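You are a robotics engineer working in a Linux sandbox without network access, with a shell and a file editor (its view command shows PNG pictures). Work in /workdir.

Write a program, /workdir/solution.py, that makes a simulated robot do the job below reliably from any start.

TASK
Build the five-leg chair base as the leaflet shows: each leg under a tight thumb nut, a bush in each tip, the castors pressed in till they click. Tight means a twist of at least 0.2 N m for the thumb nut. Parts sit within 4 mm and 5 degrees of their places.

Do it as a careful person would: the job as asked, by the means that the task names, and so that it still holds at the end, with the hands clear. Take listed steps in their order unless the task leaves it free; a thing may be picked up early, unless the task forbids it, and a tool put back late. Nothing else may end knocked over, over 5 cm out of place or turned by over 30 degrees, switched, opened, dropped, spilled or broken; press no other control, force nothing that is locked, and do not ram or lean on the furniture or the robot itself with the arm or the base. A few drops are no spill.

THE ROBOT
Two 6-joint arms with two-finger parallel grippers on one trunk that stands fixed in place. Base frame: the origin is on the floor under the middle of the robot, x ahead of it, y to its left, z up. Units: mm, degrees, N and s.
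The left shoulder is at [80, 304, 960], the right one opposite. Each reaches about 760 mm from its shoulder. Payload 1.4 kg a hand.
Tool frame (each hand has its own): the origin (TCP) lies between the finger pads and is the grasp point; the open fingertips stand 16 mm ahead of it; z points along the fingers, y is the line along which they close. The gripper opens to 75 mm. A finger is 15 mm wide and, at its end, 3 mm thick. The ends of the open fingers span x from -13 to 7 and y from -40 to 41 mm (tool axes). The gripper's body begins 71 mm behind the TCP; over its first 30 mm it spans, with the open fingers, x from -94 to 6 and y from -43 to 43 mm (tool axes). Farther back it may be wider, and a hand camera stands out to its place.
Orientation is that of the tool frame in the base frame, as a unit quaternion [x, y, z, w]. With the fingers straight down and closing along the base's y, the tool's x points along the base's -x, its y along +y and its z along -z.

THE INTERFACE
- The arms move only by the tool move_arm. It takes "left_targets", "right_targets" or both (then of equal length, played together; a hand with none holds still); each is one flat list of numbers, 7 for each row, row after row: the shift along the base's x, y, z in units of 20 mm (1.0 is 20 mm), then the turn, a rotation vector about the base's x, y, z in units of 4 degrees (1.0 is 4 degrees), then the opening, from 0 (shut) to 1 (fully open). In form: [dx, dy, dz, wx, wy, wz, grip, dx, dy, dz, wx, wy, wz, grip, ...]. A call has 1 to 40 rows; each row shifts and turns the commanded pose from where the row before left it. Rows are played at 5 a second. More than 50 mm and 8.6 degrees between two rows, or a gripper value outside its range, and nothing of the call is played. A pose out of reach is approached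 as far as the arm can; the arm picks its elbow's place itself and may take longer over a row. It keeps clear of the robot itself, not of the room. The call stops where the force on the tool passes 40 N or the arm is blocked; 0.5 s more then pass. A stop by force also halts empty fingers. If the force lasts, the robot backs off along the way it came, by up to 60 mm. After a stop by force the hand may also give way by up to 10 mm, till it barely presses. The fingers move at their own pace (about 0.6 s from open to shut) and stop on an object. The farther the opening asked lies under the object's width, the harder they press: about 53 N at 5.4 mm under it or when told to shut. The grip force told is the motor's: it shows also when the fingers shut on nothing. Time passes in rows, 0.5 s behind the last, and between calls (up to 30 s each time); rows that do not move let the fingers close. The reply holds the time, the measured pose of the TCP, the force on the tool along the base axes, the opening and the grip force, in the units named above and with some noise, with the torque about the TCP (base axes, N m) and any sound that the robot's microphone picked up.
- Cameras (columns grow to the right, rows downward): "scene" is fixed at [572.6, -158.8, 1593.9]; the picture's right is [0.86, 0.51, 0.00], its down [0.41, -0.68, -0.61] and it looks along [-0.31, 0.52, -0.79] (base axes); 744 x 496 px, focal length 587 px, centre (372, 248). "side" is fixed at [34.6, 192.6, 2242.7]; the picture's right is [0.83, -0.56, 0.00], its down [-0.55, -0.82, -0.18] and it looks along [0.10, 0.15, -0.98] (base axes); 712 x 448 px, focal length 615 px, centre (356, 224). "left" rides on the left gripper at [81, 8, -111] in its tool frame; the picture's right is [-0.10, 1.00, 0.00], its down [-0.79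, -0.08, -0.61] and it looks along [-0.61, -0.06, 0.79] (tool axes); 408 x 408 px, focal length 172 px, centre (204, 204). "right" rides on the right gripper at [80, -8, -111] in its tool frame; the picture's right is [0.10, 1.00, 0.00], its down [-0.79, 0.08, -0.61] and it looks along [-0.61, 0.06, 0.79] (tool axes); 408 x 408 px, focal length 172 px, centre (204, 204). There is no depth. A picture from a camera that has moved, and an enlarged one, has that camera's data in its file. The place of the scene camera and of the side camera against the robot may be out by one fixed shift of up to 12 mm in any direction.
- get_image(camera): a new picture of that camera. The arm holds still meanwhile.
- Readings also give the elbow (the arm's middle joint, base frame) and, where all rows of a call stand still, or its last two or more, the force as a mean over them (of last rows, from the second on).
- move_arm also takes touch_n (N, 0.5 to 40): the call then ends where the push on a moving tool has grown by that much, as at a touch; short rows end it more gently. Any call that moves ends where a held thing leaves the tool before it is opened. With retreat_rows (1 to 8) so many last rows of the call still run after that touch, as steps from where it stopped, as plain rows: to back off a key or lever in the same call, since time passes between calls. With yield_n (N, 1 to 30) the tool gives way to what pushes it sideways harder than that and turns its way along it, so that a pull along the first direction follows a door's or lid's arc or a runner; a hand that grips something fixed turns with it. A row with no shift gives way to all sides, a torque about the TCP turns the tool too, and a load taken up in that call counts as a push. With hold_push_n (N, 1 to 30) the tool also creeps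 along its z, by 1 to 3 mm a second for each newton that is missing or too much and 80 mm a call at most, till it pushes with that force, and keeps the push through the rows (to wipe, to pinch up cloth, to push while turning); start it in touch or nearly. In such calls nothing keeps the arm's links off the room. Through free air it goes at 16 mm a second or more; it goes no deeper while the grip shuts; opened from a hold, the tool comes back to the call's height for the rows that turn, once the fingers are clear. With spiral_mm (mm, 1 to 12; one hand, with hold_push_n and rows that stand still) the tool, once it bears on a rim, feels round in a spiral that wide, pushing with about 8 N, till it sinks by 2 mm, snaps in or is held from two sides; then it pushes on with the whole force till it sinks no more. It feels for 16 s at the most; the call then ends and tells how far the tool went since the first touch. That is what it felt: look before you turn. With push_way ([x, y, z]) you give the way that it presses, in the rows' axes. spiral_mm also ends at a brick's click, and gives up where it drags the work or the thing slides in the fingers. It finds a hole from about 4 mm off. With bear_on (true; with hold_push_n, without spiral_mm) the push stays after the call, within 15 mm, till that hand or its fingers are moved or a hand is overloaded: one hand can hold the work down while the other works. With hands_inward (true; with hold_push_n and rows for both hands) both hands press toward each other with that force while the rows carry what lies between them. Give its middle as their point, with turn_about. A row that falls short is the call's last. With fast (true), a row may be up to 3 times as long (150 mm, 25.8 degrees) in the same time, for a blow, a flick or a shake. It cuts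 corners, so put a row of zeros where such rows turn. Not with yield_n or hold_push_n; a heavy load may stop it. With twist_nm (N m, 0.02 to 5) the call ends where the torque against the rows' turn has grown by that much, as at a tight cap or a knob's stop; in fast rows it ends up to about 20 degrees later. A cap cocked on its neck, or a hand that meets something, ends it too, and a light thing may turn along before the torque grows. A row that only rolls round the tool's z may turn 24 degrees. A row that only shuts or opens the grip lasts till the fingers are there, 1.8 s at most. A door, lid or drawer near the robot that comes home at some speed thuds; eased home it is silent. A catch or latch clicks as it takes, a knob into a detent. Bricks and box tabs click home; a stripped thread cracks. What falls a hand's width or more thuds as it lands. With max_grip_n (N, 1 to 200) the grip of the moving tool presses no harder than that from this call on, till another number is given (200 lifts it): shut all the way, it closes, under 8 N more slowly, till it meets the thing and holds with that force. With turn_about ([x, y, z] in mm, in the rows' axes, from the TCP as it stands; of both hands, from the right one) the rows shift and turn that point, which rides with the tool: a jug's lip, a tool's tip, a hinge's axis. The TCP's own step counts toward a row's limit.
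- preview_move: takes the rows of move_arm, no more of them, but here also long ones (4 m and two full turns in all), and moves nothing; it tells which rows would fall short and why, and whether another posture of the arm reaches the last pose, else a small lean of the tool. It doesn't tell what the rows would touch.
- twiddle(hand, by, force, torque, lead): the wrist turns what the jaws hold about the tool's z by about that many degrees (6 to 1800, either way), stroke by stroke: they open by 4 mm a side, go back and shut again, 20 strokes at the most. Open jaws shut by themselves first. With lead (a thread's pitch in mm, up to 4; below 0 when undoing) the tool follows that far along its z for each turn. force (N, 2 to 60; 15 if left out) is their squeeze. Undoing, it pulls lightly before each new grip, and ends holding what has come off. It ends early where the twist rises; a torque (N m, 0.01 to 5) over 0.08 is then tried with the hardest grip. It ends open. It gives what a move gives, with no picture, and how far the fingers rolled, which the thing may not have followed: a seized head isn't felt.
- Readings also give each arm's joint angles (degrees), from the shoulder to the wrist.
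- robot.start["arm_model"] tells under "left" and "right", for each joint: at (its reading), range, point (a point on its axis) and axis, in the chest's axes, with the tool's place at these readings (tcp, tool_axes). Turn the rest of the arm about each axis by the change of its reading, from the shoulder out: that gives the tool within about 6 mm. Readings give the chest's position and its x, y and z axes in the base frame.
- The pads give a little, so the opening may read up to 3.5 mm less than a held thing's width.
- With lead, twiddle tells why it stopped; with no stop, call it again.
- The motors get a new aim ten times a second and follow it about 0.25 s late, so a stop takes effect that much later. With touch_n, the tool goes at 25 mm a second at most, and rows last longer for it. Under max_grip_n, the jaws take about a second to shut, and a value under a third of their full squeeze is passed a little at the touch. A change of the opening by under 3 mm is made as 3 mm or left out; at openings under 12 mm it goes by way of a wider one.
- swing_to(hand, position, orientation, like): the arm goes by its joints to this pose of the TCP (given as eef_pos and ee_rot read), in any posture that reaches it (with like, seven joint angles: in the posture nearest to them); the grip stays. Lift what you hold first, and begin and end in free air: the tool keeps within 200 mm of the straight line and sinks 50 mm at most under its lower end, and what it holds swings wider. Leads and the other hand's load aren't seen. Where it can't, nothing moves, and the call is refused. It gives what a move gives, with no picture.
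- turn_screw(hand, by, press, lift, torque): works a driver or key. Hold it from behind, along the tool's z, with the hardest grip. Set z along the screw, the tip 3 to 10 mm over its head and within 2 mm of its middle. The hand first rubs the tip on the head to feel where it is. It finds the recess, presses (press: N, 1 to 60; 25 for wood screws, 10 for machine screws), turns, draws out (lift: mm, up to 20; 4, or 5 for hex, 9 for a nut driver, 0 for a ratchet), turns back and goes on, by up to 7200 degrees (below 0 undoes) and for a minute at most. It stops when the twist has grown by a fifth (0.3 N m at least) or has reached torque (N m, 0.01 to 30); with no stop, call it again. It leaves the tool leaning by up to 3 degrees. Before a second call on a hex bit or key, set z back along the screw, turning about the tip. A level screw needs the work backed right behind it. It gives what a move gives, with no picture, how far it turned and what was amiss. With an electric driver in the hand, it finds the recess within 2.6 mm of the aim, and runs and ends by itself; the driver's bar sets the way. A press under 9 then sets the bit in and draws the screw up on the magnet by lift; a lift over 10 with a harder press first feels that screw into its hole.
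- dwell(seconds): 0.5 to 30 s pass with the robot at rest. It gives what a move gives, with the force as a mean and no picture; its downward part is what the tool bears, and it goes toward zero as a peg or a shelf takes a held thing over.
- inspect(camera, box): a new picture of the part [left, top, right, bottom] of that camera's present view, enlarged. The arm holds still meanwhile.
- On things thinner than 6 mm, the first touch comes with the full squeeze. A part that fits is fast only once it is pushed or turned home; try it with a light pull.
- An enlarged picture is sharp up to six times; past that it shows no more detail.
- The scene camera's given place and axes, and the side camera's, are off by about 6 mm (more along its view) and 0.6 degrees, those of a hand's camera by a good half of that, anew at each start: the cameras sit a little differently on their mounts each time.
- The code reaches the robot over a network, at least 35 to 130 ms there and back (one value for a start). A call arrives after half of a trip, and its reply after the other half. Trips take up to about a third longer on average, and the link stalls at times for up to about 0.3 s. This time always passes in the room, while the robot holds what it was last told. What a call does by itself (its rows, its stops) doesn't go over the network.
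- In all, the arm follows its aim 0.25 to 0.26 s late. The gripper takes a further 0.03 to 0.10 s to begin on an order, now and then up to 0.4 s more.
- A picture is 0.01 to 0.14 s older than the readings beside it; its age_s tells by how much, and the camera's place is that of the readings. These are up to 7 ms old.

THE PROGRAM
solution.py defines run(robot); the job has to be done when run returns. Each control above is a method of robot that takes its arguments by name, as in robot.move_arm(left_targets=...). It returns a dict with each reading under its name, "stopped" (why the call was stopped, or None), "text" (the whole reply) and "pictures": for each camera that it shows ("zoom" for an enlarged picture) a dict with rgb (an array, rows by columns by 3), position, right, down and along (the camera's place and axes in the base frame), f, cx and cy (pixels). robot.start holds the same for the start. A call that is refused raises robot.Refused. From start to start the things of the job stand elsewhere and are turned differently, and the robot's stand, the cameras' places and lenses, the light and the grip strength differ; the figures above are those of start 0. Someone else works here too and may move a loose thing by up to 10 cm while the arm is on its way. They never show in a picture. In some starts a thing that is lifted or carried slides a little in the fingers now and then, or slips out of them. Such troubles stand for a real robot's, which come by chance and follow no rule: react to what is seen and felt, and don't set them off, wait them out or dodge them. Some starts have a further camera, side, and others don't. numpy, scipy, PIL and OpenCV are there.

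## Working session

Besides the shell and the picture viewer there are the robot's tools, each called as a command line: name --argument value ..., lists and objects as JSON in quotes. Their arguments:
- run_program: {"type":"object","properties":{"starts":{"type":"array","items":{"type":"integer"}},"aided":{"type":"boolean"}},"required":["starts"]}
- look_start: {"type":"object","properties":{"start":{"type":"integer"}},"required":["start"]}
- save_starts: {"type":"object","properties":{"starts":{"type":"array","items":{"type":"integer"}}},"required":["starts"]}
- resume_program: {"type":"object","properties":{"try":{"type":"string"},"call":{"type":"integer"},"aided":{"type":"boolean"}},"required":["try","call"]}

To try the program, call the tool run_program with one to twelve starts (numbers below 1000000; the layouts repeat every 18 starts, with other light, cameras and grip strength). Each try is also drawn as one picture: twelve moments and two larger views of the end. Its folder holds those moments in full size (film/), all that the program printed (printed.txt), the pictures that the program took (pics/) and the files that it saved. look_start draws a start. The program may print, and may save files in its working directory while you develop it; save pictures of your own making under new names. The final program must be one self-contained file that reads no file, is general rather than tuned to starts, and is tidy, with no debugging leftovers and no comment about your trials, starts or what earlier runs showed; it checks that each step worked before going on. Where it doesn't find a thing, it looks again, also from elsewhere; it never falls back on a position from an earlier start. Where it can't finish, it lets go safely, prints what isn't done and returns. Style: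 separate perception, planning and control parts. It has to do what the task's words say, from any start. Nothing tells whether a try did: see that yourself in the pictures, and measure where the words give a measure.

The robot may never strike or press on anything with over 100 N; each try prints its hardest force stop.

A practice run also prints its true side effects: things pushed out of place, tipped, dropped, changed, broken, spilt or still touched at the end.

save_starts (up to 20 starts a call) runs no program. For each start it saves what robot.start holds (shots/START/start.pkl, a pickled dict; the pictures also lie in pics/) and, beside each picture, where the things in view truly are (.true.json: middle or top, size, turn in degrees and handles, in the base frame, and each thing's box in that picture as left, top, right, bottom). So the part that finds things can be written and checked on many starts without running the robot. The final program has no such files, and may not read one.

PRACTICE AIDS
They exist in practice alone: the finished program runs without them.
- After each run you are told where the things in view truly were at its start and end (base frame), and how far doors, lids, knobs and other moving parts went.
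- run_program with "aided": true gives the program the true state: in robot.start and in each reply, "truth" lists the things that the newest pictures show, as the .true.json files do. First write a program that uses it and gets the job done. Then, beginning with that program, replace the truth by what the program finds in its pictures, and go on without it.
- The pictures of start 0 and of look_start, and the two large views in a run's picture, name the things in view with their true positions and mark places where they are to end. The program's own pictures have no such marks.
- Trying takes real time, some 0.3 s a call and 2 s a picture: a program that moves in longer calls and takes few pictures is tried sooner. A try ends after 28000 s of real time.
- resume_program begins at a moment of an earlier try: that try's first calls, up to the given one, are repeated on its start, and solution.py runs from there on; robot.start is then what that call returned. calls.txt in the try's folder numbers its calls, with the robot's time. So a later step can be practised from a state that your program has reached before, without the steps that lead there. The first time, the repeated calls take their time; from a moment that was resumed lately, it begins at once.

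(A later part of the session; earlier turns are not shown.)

View /workdir/v/scenes0.png

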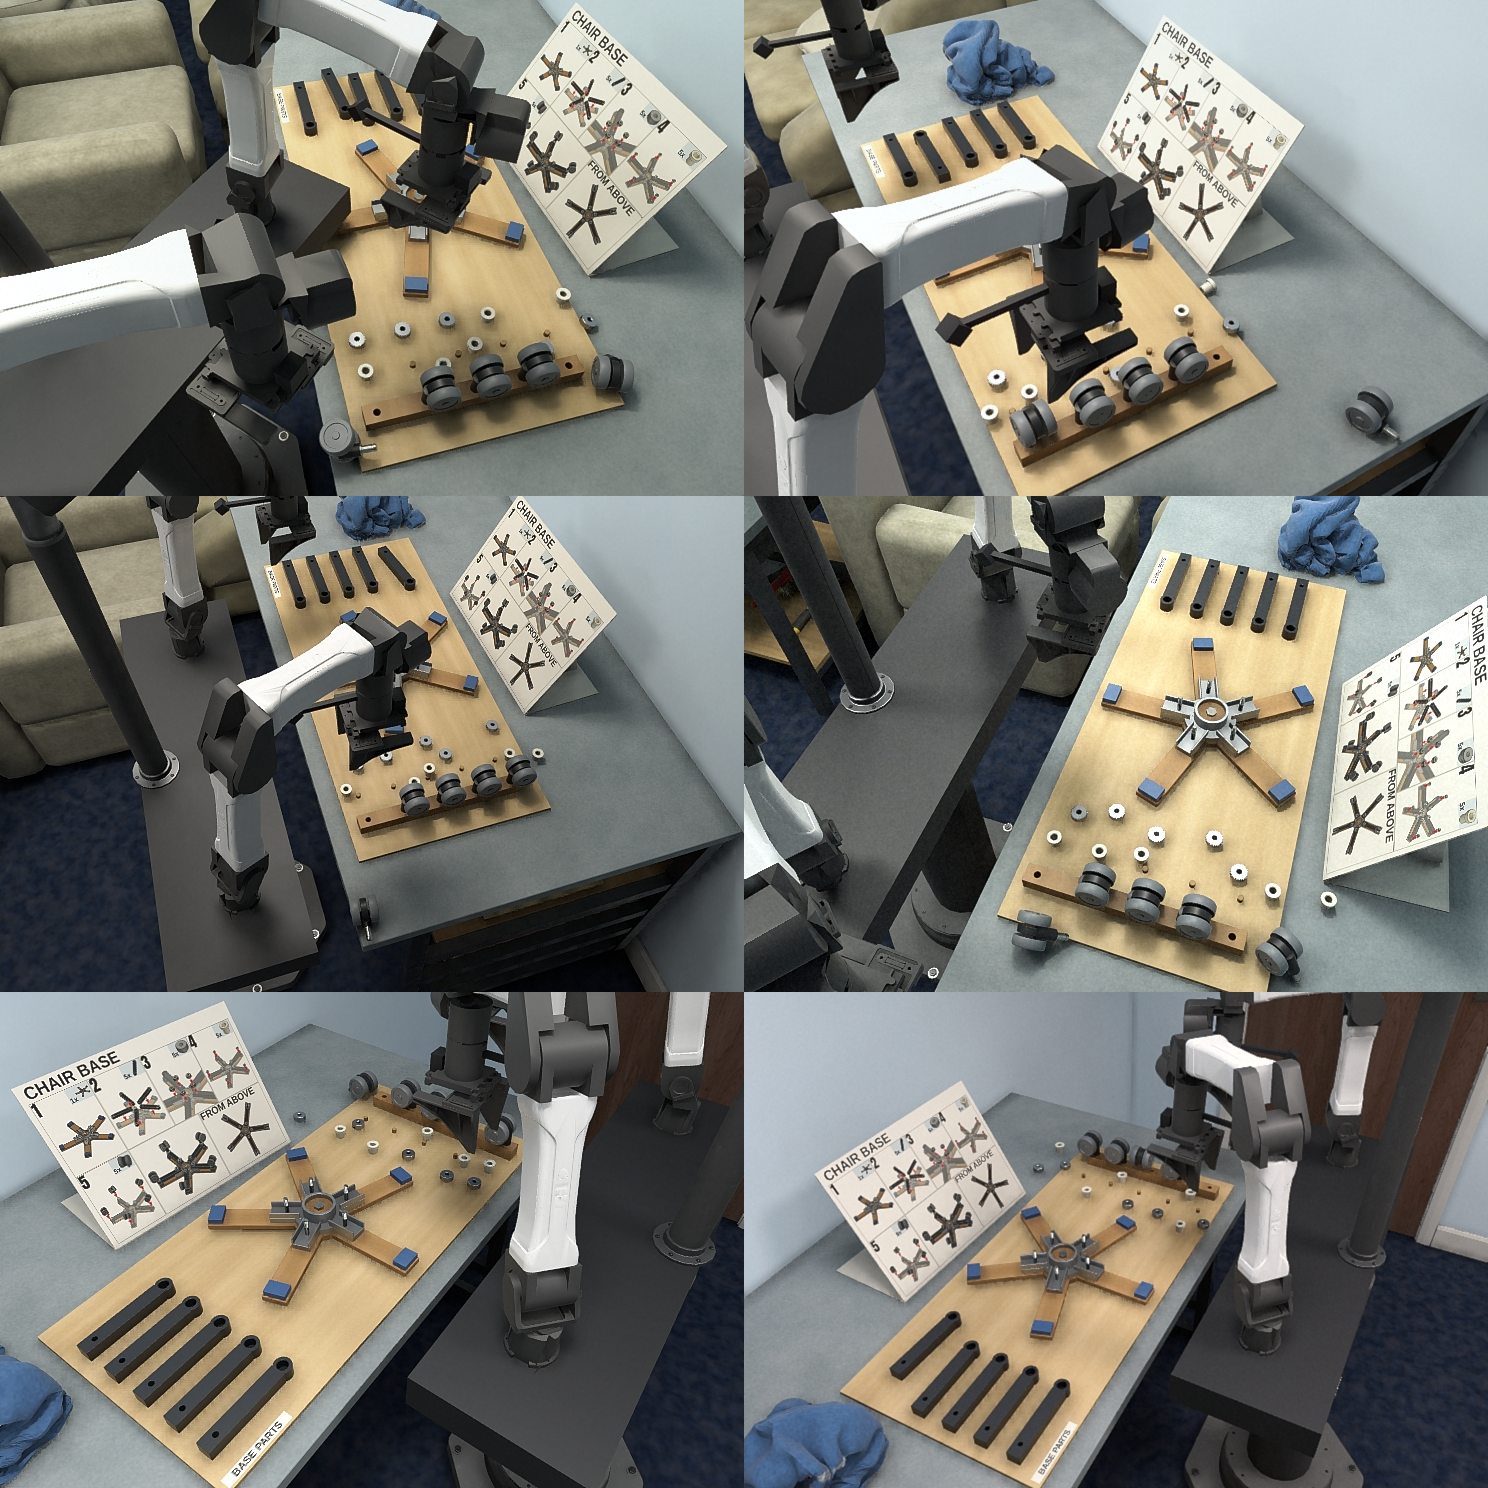

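View /workdir/v/scenes1.png

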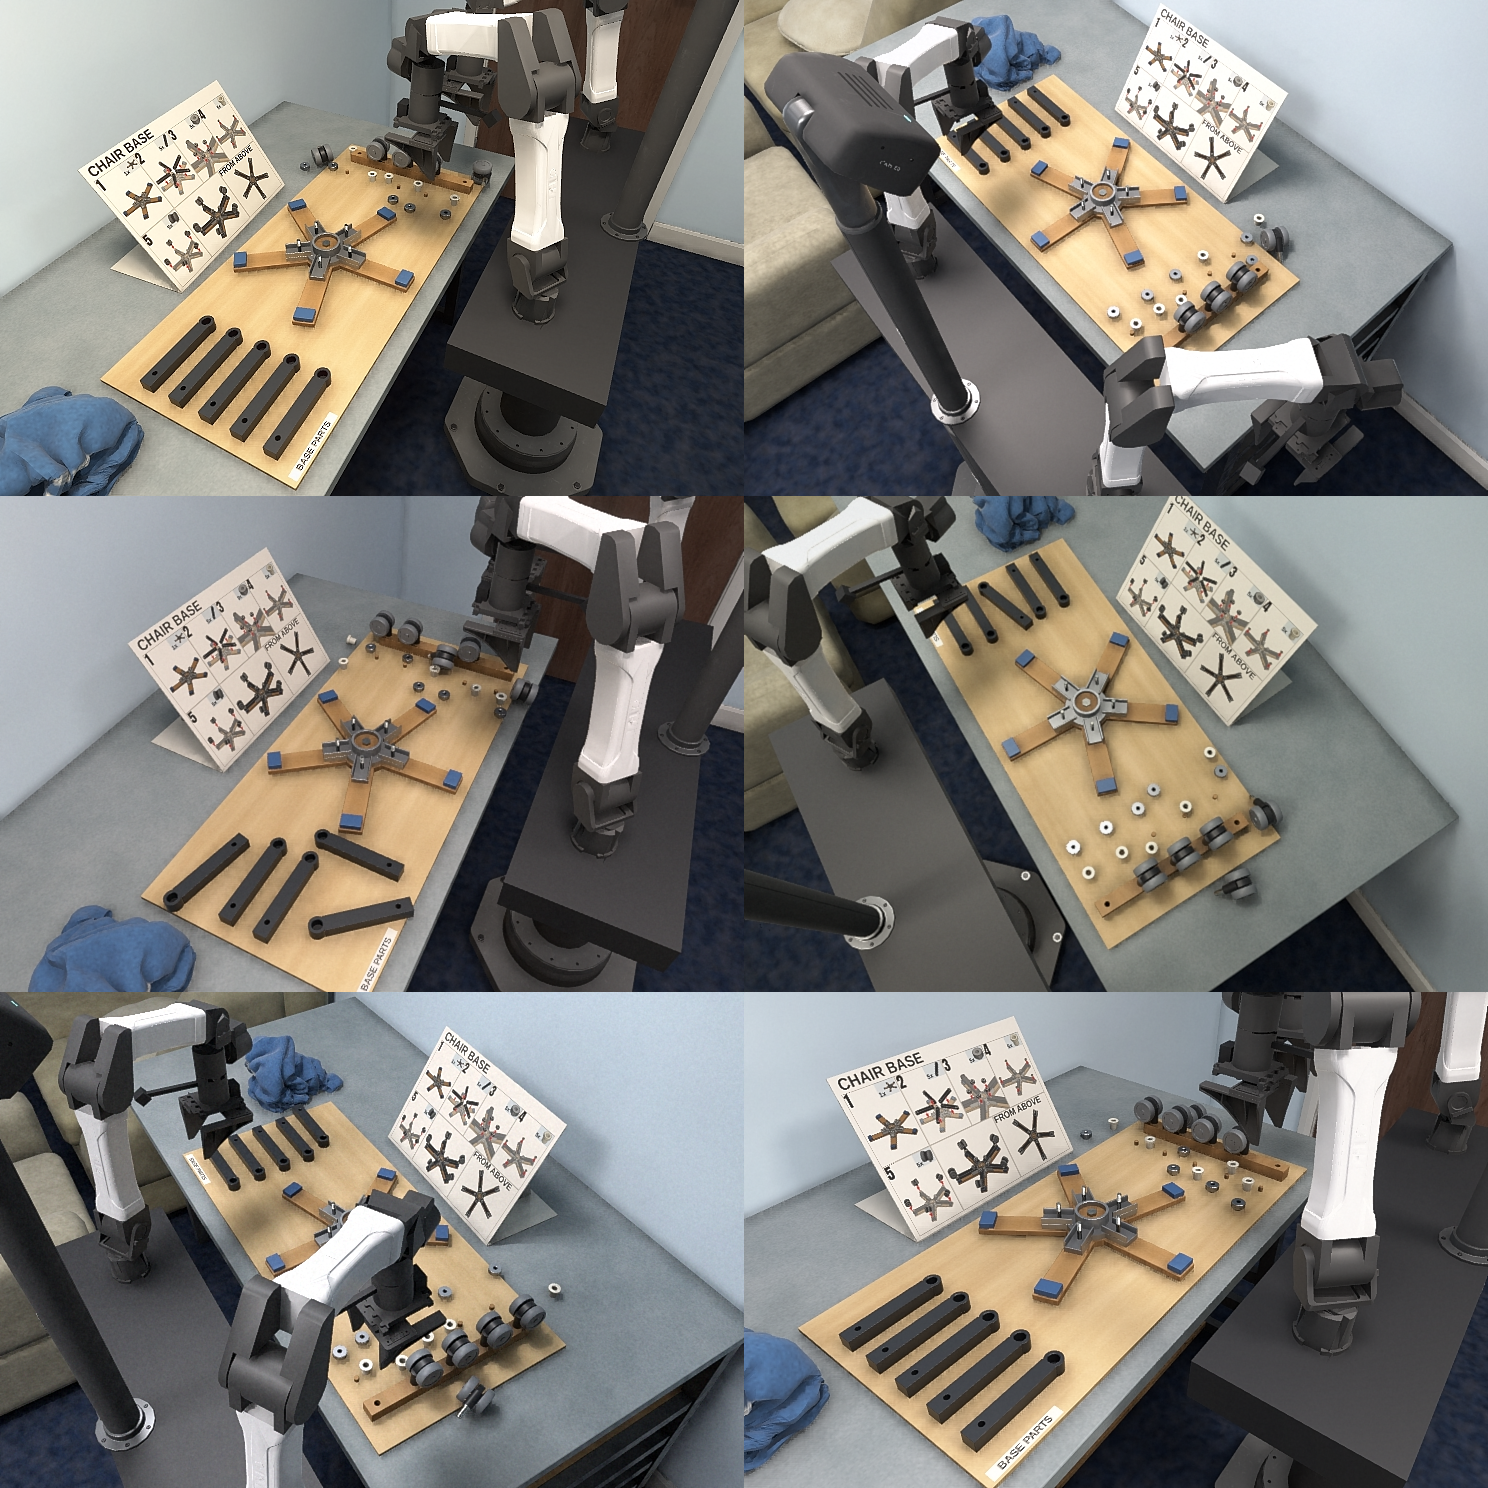

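View /workdir/v/scenes2.png

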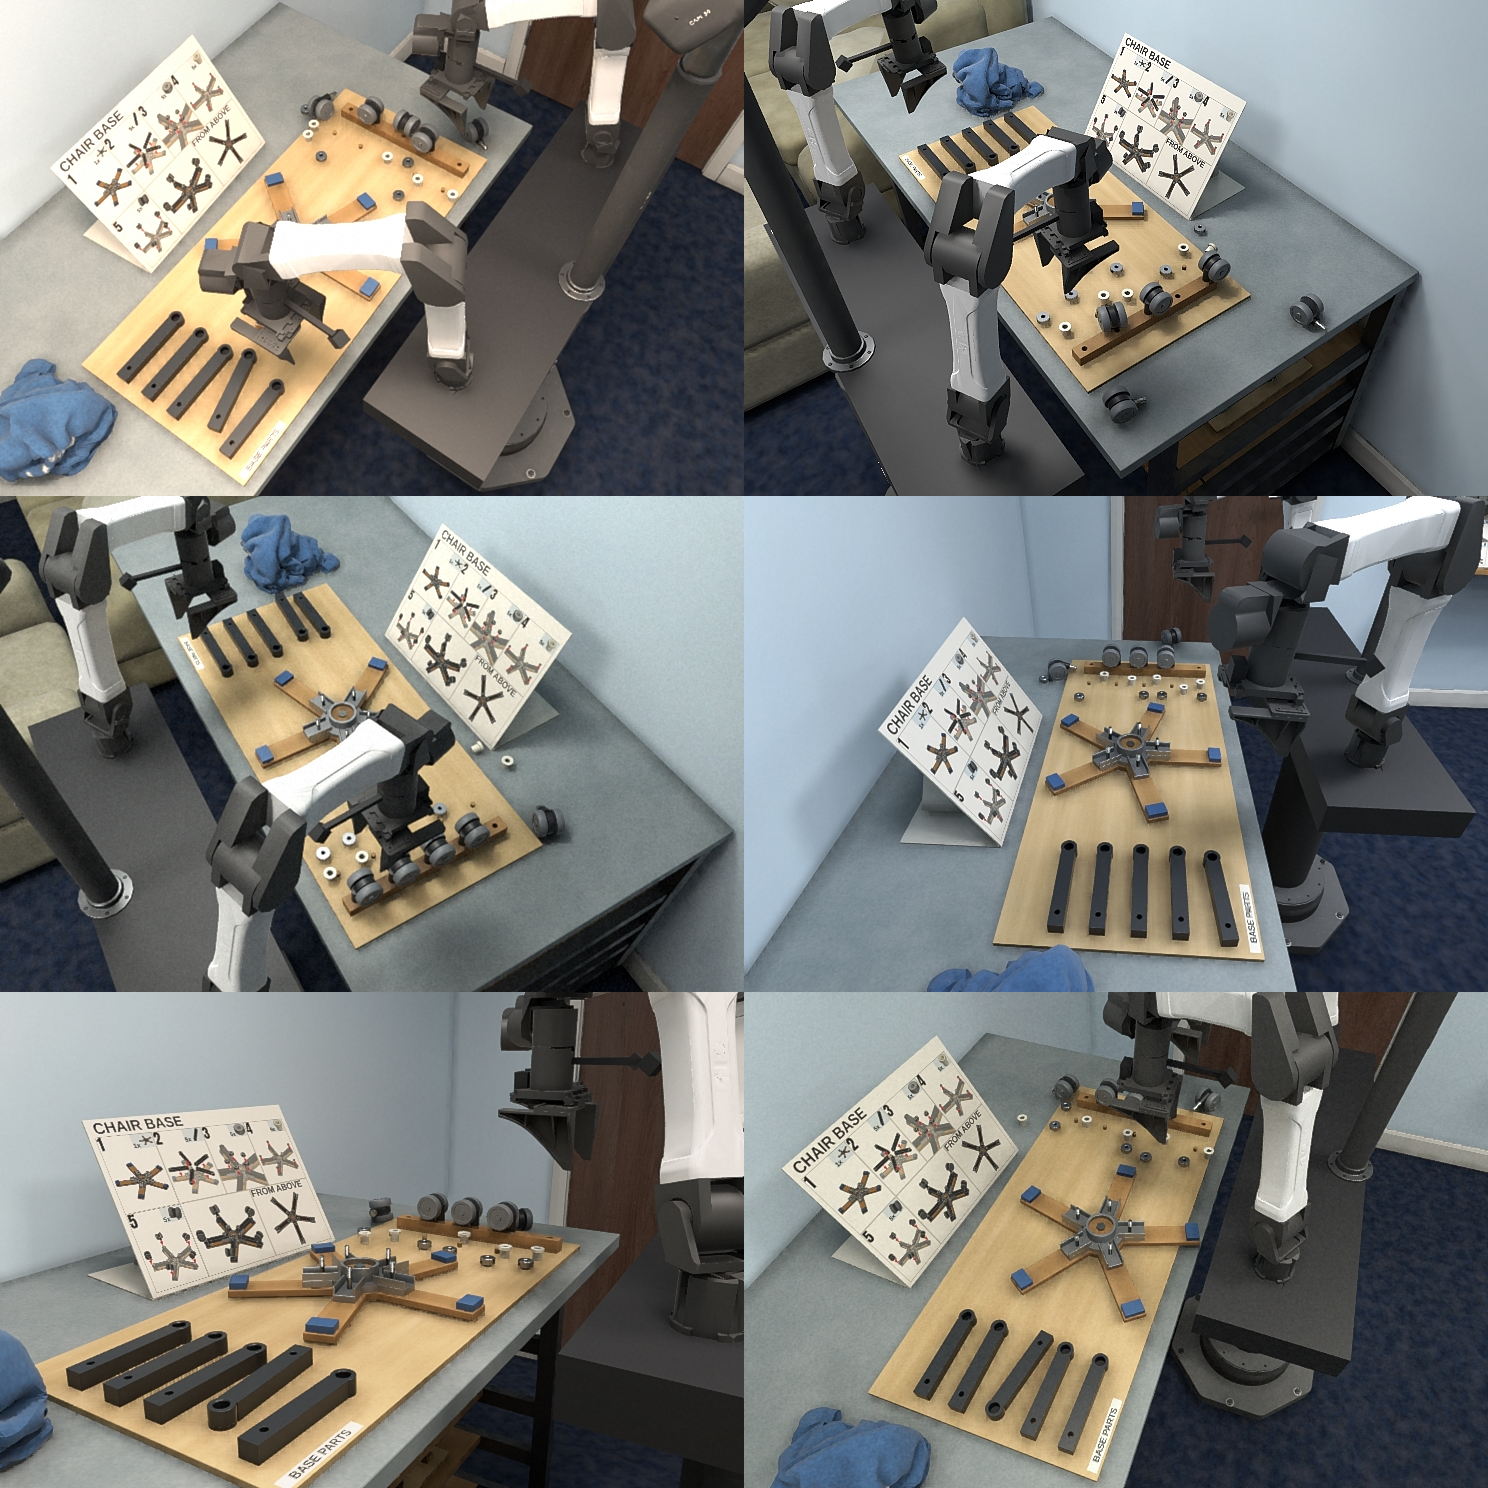

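```bash
cd /workdir; cat > tab.py <<'E'
import json,glob,sys,numpy as np
for s in range(18):
    T={}
    for f in glob.glob(f'shots/{s}/pics/*.true.json'):
        for t in json.load(open(f))['things']:
            T[(t['name'],tuple(t.get('centre',t.get('top'))))]=t
    print('== start',s)
    for n in sorted(set(k[0] for k in T)):
        L=[t for k,t in T.items() if k[0]==n]
        print(' ',n,len(L),' | '.join('%d,%d,%d y%d%s'%(*t['centre'],t['yaw'],' t%d'%t['tilt'] if t['tilt'] else '') for t in L))
E
python3 tab.py; python3 - <<'E'
import json,glob
S=set()
for f in glob.glob('/workdir/shots/*/pics/*.true.json'):
    for t in json.load(open(f))['things']:
        S.add((t['name'],tuple(t['size']),tuple(sorted(t.keys()))))
for s in sorted(S): print(s)
E
```

```text
== start 0
  base hub 1 241,523,779 y-45
  base leg 5 -105,664,760 y-45 | -74,743,760 y-40 | -15,755,760 y-45 | 30,800,760 y-45 | 76,845,760 y-45
  braked castor 2 383,83,773 y125 t103 | 457,202,788 y45 t3
  castor bush 5 343,187,760 y-45 | 467,316,760 y-121 | 441,258,760 y-156 | 555,477,760 y115 | 462,378,760 y104
  thumb nut 3 301,230,757 y-45 | 354,283,757 y-45 | 408,337,757 y-45
== start 1
  base hub 1 490,200,779 y-90
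  base leg 5 345,544,760 y-90 | 405,527,760 y91 | 473,544,760 y-90 | 537,544,760 y-90 | 601,544,760 y-90
  braked castor 2 337,-162,783 y-85 t8 | 416,-180,788 y0 t3
  castor bush 5 294,-105,760 y-20 | 468,-72,760 y-31 | 357,-100,760 y-84 | 710,-40,750 y-120 t77 | 633,-75,760 y-15
  thumb nut 3 325,-50,757 y-90 | 413,-45,757 y-100 | 488,-131,757 y-124
== start 2
  base hub 1 490,200,779 y-90
  base leg 5 345,544,760 y-90 | 409,544,760 y-90 | 473,544,760 y-90 | 537,544,760 y-90 | 619,524,760 y-79
  braked castor 2 263,-369,762 y173 t90 | 416,-180,788 y0 t3
  castor bush 5 303,-97,760 y-64 | 442,-122,760 y122 | 483,-99,760 y-1 | 721,-126,751 y-5 | 659,-113,760 y157
  thumb nut 3 343,-41,757 y128 | 408,-38,757 y-60 | 502,-26,757 y-1
== start 3
  base hub 1 490,200,779 y-90
  base leg 5 345,544,760 y-90 | 409,544,760 y-90 | 473,544,760 y-90 | 537,544,760 y-90 | 601,544,760 y-90
  braked castor 2 364,-258,765 y160 t52 | 416,-180,788 y0 t3
  castor bush 5 325,-110,760 y-90 | 401,-110,760 y-90 | 465,-94,760 y167 | 672,-89,760 y146 | 756,-71,751 y-50
  thumb nut 3 345,-52,757 y162 | 403,-30,757 y166 | 477,-50,757 y-90
== start 4
  base hub 1 490,200,779 y-90
  base leg 5 345,544,760 y-90 | 409,544,760 y-90 | 473,544,760 y-90 | 537,544,760 y-90 | 601,544,760 y-90
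  braked castor 2 340,-180,788 y0 t3 | 447,-213,777 y40 t95
  castor bush 5 325,-110,760 y-90 | 374,-96,760 y12 | 483,-130,760 y-59 | 548,-25,760 y98 | 636,-29,760 y71
  thumb nut 3 325,-50,757 y-90 | 379,-38,757 y83 | 477,-50,757 y-90
== start 5
  base hub 1 490,200,779 y-90
  base leg 5 345,544,760 y-90 | 409,544,760 y-90 | 473,544,760 y-90 | 537,544,760 y-90 | 618,499,760 y-94
  braked castor 2 433,-319,762 y-131 t90 | 416,-180,788 y0 t3
  castor bush 5 336,-27,760 y-3 | 360,-147,760 y40 | 747,-195,751 y67 | 536,-137,760 y71 | 583,-44,760 y-148
  thumb nut 3 293,-61,757 y-94 | 401,-50,757 y-90 | 477,-50,757 y-90
== start 6
  base hub 1 490,250,779 y-90
  base leg 5 345,594,760 y-90 | 409,594,760 y-90 | 473,594,760 y-90 | 537,594,760 y-90 | 601,594,760 y-90
  braked castor 2 296,-175,773 y5 t90 | 416,-130,788 y0 t3
  castor bush 5 325,-60,760 y-90 | 660,-149,760 y172 | 429,-74,760 y45 | 553,-60,760 y-90 | 511,-72,760 y-23
  thumb nut 3 325,0,757 y-90 | 411,16,757 y-17 | 462,4,757 y40
== start 7
  base hub 1 490,250,779 y-90
  base leg 5 345,594,760 y-90 | 409,594,760 y-90 | 473,594,760 y-90 | 537,594,760 y-90 | 601,594,760 y-90
  braked castor 2 326,-199,772 y139 t85 | 416,-130,788 y0 t3
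  castor bush 5 340,-55,760 y-65 | 401,-60,760 y-90 | 451,-75,760 y129 | 568,-22,760 y-6 | 745,-28,751 y8
  thumb nut 3 325,0,757 y-90 | 408,-15,757 y179 | 490,-16,757 y-132
== start 8
  base hub 1 490,200,779 y-90
  base leg 5 408,427,760 y-1 | 349,530,760 y40 | 473,544,760 y-90 | 537,544,760 y-90 | 618,568,760 y78
  braked castor 2 270,-132,760 y86 t44 | 414,-178,788 y10 t1
  castor bush 5 306,-81,760 y-18 | 367,-85,760 y49 | 477,-109,760 y-99 | 719,-149,750 y-73 t77 | 684,-40,760 y95
  thumb nut 3 294,-38,757 y144 | 426,-40,757 y-52 | 489,-42,757 y14
== start 9
  base hub 1 490,200,779 y-90
  base leg 5 345,544,760 y-90 | 409,544,760 y-90 | 474,535,760 y106 | 537,544,760 y-90 | 601,544,760 y-90
  braked castor 2 552,-279,758 y-13 t47 | 416,-180,788 y0 t3
  castor bush 5 325,-110,760 y-90 | 401,-110,760 y-90 | 456,-133,760 y-141 | 671,-27,760 y23 | 561,-98,760 y70
  thumb nut 3 325,-50,757 y-90 | 401,-50,757 y-90 | 477,-50,757 y-90
== start 10
  base hub 1 490,250,779 y-90
  base leg 5 345,594,760 y-90 | 409,594,760 y-90 | 473,594,760 y-90 | 537,594,760 y-90 | 595,621,760 y-92
  braked castor 2 461,-210,770 y64 t76 | 416,-130,788 y0 t3
  castor bush 5 349,-53,760 y-78 | 409,-80,760 y124 | 477,-60,760 y-90 | 528,-60,760 y-61 | 759,-92,751 y-40
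  thumb nut 3 325,0,757 y-90 | 376,6,757 y-55 | 455,-13,757 y-31
== start 11
  base hub 1 490,200,779 y-90
  base leg 5 345,544,760 y-90 | 409,544,760 y-90 | 473,544,760 y-90 | 537,544,760 y-90 | 601,544,760 y-90
  braked castor 2 605,-286,768 y170 t114 | 416,-180,788 y0 t3
  castor bush 5 348,-97,760 y116 | 403,-135,760 y-108 | 447,-70,760 y148 | 726,-153,751 y-33 | 598,-117,760 y-166
  thumb nut 3 331,-26,757 y165 | 401,-50,757 y-90 | 496,-56,757 y-114
== start 12
  base hub 1 480,208,779 y-89
  base leg 5 330,550,760 y-89 | 397,530,760 y-75 | 458,552,760 y-89 | 522,553,760 y-89 | 586,554,760 y-89
  braked castor 2 331,-285,762 y-113 t90 | 411,-173,788 y1 t3
  castor bush 5 290,-96,760 y39 | 378,-88,760 y-50 | 471,-102,760 y-89 | 663,-49,760 y-91 | 671,-83,760 y-38
  thumb nut 3 299,-27,757 y-170 | 425,-121,757 y-66 | 391,-29,757 y-174
== start 13
  base hub 1 490,200,779 y-90
  base leg 5 345,544,760 y-90 | 409,544,760 y-90 | 473,544,760 y-90 | 537,544,760 y-90 | 601,544,760 y-90
  braked castor 2 327,-318,762 y-102 t90 | 403,-158,783 y-106 t8
  castor bush 5 325,-110,760 y-90 | 434,-86,760 y12 | 477,-110,760 y-90 | 714,-100,750 y102 t77 | 656,-73,760 y-178
  thumb nut 3 305,-58,757 y47 | 384,-39,757 y-130 | 505,-31,757 y71
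== start 14
  base hub 1 490,200,779 y-90
  base leg 5 345,544,760 y-90 | 409,544,760 y-90 | 473,544,760 y-90 | 553,562,760 y-93 | 601,544,760 y-90
  braked castor 2 340,-180,788 y0 t3 | 416,-180,788 y0 t3
  castor bush 5 310,-109,760 y-117 | 377,-109,760 y138 | 459,-123,760 y-113 | 750,-60,751 y-167 | 720,4,750 y119 t77
  thumb nut 3 319,-63,757 y-179 | 376,-60,757 y-33 | 444,-40,757 y-16
== start 15
  base hub 1 490,200,779 y-90
  base leg 5 343,550,760 y-85 | 409,544,760 y-90 | 473,544,760 y-90 | 537,544,760 y-90 | 601,544,760 y-90
  braked castor 2 404,-403,762 y28 t90 | 416,-180,788 y0 t3
  castor bush 5 325,-110,760 y-90 | 371,-80,760 y41 | 443,-126,760 y145 | 588,-135,760 y-61 | 511,-117,760 y95
  thumb nut 3 325,-50,757 y-90 | 429,-51,757 y-73 | 477,-50,757 y-90
== start 16
  base hub 1 540,150,779 y-90
  base leg 5 395,494,760 y-90 | 468,473,760 y95 | 523,494,760 y-90 | 587,494,760 y-90 | 651,494,760 y-90
  braked castor 2 499,-370,762 y-131 t90 | 466,-230,788 y0 t3
  castor bush 5 375,-160,760 y-90 | 429,-142,760 y43 | 530,-186,760 y94 | 694,-83,760 y91 | 653,-129,760 y178
  thumb nut 3 375,-100,757 y-90 | 437,-80,757 y22 | 517,-95,757 y-58
== start 17
  base hub 1 392,252,779 y3
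  base leg 5 295,594,760 y-90 | 359,594,760 y-90 | 415,589,760 y80 | 487,594,760 y-90 | 551,594,760 y-90
  braked castor 2 296,-225,762 y-118 t66 | 366,-130,788 y0 t3
  castor bush 5 242,-47,760 y-154 | 351,-60,760 y-90 | 439,-43,760 y165 | 704,-16,751 y-106 | 548,-55,760 y107
  thumb nut 3 288,-3,757 y-16 | 375,13,757 y-58 | 427,0,757 y-90
('base hub', (394.0, 375.0, 60.0), ('box', 'centre', 'foot_top_z', 'name', 'size', 'tilt', 'yaw'))
('base leg', (168.0, 28.0, 22.0), ('box', 'centre', 'foot_top_z', 'name', 'size', 'tilt', 'yaw'))
('base leg', (168.0, 28.0, 22.0), ('centre', 'foot_top_z', 'name', 'size', 'tilt', 'yaw'))
('braked castor', (45.0, 18.0, 71.0), ('box', 'centre', 'foot_top_z', 'name', 'size', 'tilt', 'yaw'))
('braked castor', (45.0, 18.0, 71.0), ('centre', 'foot_top_z', 'name', 'size', 'tilt', 'yaw'))
('castor bush', (24.0, 23.0, 22.0), ('box', 'centre', 'foot_top_z', 'name', 'size', 'tilt', 'yaw'))
('castor bush', (24.0, 23.0, 22.0), ('centre', 'foot_top_z', 'name', 'size', 'tilt', 'yaw'))
('thumb nut', (27.0, 27.0, 16.0), ('box', 'centre', 'foot_top_z', 'name', 'size', 'tilt', 'yaw'))
('thumb nut', (27.0, 27.0, 16.0), ('centre', 'foot_top_z', 'name', 'size', 'tilt', 'yaw'))
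```

look_start --start 3

```text
time_s: 0.0
left_eef_pos: [259.3, 85.0, 1011.6]
left_ee_rot: [0.004, 1.0, -0.001, 0.002]
left_contact_force: [-0.3, -0.3, -0.4]
left_moment: [-0.01, 0.01, -0.03]
left_grip_width: 74.9
left_finger_force: 0.1
left_joint angles: [41.6, 11.8, 0.0, 84.3, 83.7, 90.1, 41.1]
left_elbow: [115.0, 251.2, 1217.9]
right_eef_pos: [242.3, -482.6, 1021.1]
right_ee_rot: [0.004, 1.0, -0.005, -0.002]
right_contact_force: [0.3, -0.7, 0.6]
right_moment: [0.0, 0.05, -0.05]
right_grip_width: 74.9
right_finger_force: 0.1
right_joint angles: [-38.7, 4.5, 0.0, 90.6, 84.7, 90.6, -38.1]
right_elbow: [92.0, -325.1, 1223.1]
chest position: [0.2, -0.2, 959.9]
chest axes: [[1.0, 0.0, 0.0], [0.0, 1.0, 0.0], [0.0, 0.0, 1.0]]
pictures: runs/002_start3/pics/000_scene.png, runs/002_start3/pics/000_right.png, runs/002_start3/pics/000_left.png, runs/002_start3/pics/000_side.png
```

```bash
cd /workdir; cat > solution.py <<'E'
def run(robot):
    print(robot.start.get('truth'))
    for cam,box in [('scene',[10,0,300,260]),('scene',[20,60,160,170]),('scene',[130,20,280,130]),('scene',[70,140,240,260]),('scene',[260,170,380,250]),('scene',[330,70,530,210]),('scene',[70,270,310,480]),('scene',[340,70,440,140])]:
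        r=robot.inspect(camera=cam,box=box)
        print(r['text'])
        print({k:(v.shape if k=='rgb' else v) for k,v in r['pictures']['zoom'].items()})
E
```

```text
(no output)
```

run_program --starts '[4]' --aided true

```text
start 4: the program ran to its end; ended at 1 s after 8 calls; force stops 0; side effects: none; picture: runs/003_start4/film.png
truly, at the start (base frame, mm): base hub middle [490.0, 200.0, 779.0], turned -90.0 degrees; base leg middle [345.0, 544.0, 760.0], turned -90.0 degrees; castor bush middle [325.0, -110.0, 760.0], turned -90.0 degrees; base leg middle [409.0, 544.0, 760.0], turned -90.0 degrees; castor bush middle [374.0, -96.0, 760.0], turned 12.0 degrees; base leg middle [473.0, 544.0, 760.0], turned -90.0 degrees; castor bush middle [483.0, -130.0, 760.0], turned -59.0 degrees; base leg middle [537.0, 544.0, 760.0], turned -90.0 degrees; castor bush middle [548.0, -25.0, 760.0], turned 98.0 degrees; base leg middle [601.0, 544.0, 760.0], turned -90.0 degrees; castor bush middle [636.0, -29.0, 760.0], turned 71.0 degrees; thumb nut middle [325.0, -50.0, 757.0], turned -90.0 degrees; braked castor middle [340.0, -180.0, 788.0], turned 0.0 degrees; thumb nut middle [379.0, -38.0, 757.0], turned 83.0 degrees; braked castor middle [447.0, -213.0, 777.0], turned 40.0 degrees; thumb nut middle [477.0, -50.0, 757.0], turned -90.0 degrees
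truly, at the end (base frame, mm): base hub middle [490.0, 200.0, 779.0], turned -90.0 degrees; base leg middle [345.0, 544.0, 760.0], turned -90.0 degrees; castor bush middle [325.0, -110.0, 760.0], turned -90.0 degrees; base leg middle [409.0, 544.0, 760.0], turned -90.0 degrees; castor bush middle [374.0, -96.0, 760.0], turned 12.0 degrees; base leg middle [473.0, 544.0, 760.0], turned -90.0 degrees; castor bush middle [483.0, -130.0, 760.0], turned -59.0 degrees; base leg middle [537.0, 544.0, 760.0], turned -90.0 degrees; castor bush middle [548.0, -25.0, 760.0], turned 98.0 degrees; base leg middle [601.0, 544.0, 760.0], turned -90.0 degrees; castor bush middle [636.0, -29.0, 760.0], turned 71.0 degrees; thumb nut middle [325.0, -50.0, 757.0], turned -90.0 degrees; braked castor middle [340.0, -180.0, 788.0], turned 0.0 degrees; thumb nut middle [379.0, -38.0, 757.0], turned 83.0 degrees; braked castor middle [447.0, -213.0, 777.0], turned 40.0 degrees; thumb nut middle [477.0, -50.0, 757.0], turned -90.0 degrees
, 27.0, 16.0], 'yaw': -90.0, 'tilt': 0, 'foot_top_z': [749.0, 765.0]}]
1.91 times; it has an f, cx and cy of its own
{'position': array([ -34.3,  785.7, 1505.8]), 'right': array([-0.8066, -0.591 ,  0.    ]), 'down': array([-0.4196,  0.5726, -0.7043]), 'along': array([ 0.4163, -0.5681, -0.7099]), 'f': 1131.7, 'cx': 709.7, 'cy': 473.1, 'age_s': 0.095, 'rgb': (496, 744, 3)}
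4.51 times; it has an f, cx and cy of its own
{'position': array([ -34.3,  785.7, 1505.8]), 'right': array([-0.8066, -0.591 ,  0.    ]), 'down': array([-0.4196,  0.5726, -0.7043]), 'along': array([ 0.4163, -0.5681, -0.7099]), 'f': 2674.9, 'cx': 1643.6, 'cy': 847.7, 'age_s': 0.079, 'rgb': (496, 744, 3)}
4.51 times; it has an f, cx and cy of its own
{'position': array([ -34.3,  785.7, 1505.8]), 'right': array([-0.8066, -0.591 ,  0.    ]), 'down': array([-0.4196,  0.5726, -0.7043]), 'along': array([ 0.4163, -0.5681, -0.7099]), 'f': 2674.9, 'cx': 1125.0, 'cy': 1028.1, 'age_s': 0.072, 'rgb': (496, 744, 3)}
4.13 times; it has an f, cx and cy of its own
{'position': array([ -34.3,  785.7, 1505.8]), 'right': array([-0.8066, -0.591 ,  0.    ]), 'down': array([-0.4196,  0.5726, -0.7043]), 'along': array([ 0.4163, -0.5681, -0.7099]), 'f': 2452.0, 'cx': 1268.9, 'cy': 446.4, 'age_s': 0.065, 'rgb': (496, 744, 3)}
6.20 times; it has an f, cx and cy of its own
{'position': array([ -34.3,  785.7, 1505.8]), 'right': array([-0.8066, -0.591 ,  0.    ]), 'down': array([-0.4196,  0.5726, -0.7043]), 'along': array([ 0.4163, -0.5681, -0.7099]), 'f': 3678.0, 'cx': 694.4, 'cy': 483.6, 'age_s': 0.058, 'rgb': (496, 744, 3)}
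3.54 times; it has an f, cx and cy of its own
{'position': array([ -34.3,  785.7, 1505.8]), 'right': array([-0.8066, -0.591 ,  0.    ]), 'down': array([-0.4196,  0.5726, -0.7043]), 'along': array([ 0.4163, -0.5681, -0.7099]), 'f': 2101.7, 'cx': 166.5, 'cy': 630.6, 'age_s': 0.051, 'rgb': (496, 744, 3)}
2.36 times; it has an f, cx and cy of its own
{'position': array([ -34.3,  785.7, 1505.8]), 'right': array([-0.8066, -0.591 ,  0.    ]), 'down': array([-0.4196,  0.5726, -0.7043]), 'along': array([ 0.4163, -0.5681, -0.7099]), 'f': 1401.1, 'cx': 801.9, 'cy': -52.0, 'age_s': 0.044, 'rgb': (496, 744, 3)}
7.09 times; it has an f, cx and cy of its own
{'position': array([ -34.3,  785.7, 1505.8]), 'right': array([-0.8066, -0.591 ,  0.    ]), 'down': array([-0.4196,  0.5726, -0.7043]), 'along': array([ 0.4163, -0.5681, -0.7099]), 'f': 4203.4, 'cx': 244.5, 'cy': 1261.3, 'age_s': 0.047, 'rgb': (496, 744, 3)}
```

```bash
cd /workdir; ls -R runs/003_start4; cat runs/003_start4/calls.txt; python3 -c "
from PIL import Image
import glob
F=sorted(glob.glob('runs/003_start4/pics/*zoom*.png'))
for part in range(2):
    W=Image.new('RGB',(744*2,496*2))
    for i,f in enumerate(F[part*4:part*4+4]):
        W.paste(Image.open(f),((i%2)*744,(i//2)*496))
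    W.save(f'v/z{part}.png')
"
```

```text
runs/003_start4:
calls.txt
film
film.png
pics
printed.txt
solution.py

runs/003_start4/film:
00_0s.png
01_0s.png
02_0s.png
03_0s.png
04_0s.png
05_0s.png
06_1s.png
07_1s.png
08_1s.png
09_1s.png
10_1s.png
11_1s.png

runs/003_start4/pics:
000_left.json
000_left.png
000_right.json
000_right.png
000_scene.json
000_scene.png
000_side.json
000_side.png
001_zoom.json
001_zoom.png
002_zoom.json
002_zoom.png
003_zoom.json
003_zoom.png
004_zoom.json
004_zoom.png
005_zoom.json
005_zoom.png
006_zoom.json
006_zoom.png
007_zoom.json
007_zoom.png
008_zoom.json
008_zoom.png
1 0.1 s inspect
2 0.1 s inspect
3 0.2 s inspect
4 0.2 s inspect
5 0.3 s inspect
6 0.4 s inspect
7 0.4 s inspect
8 0.5 s inspect
```

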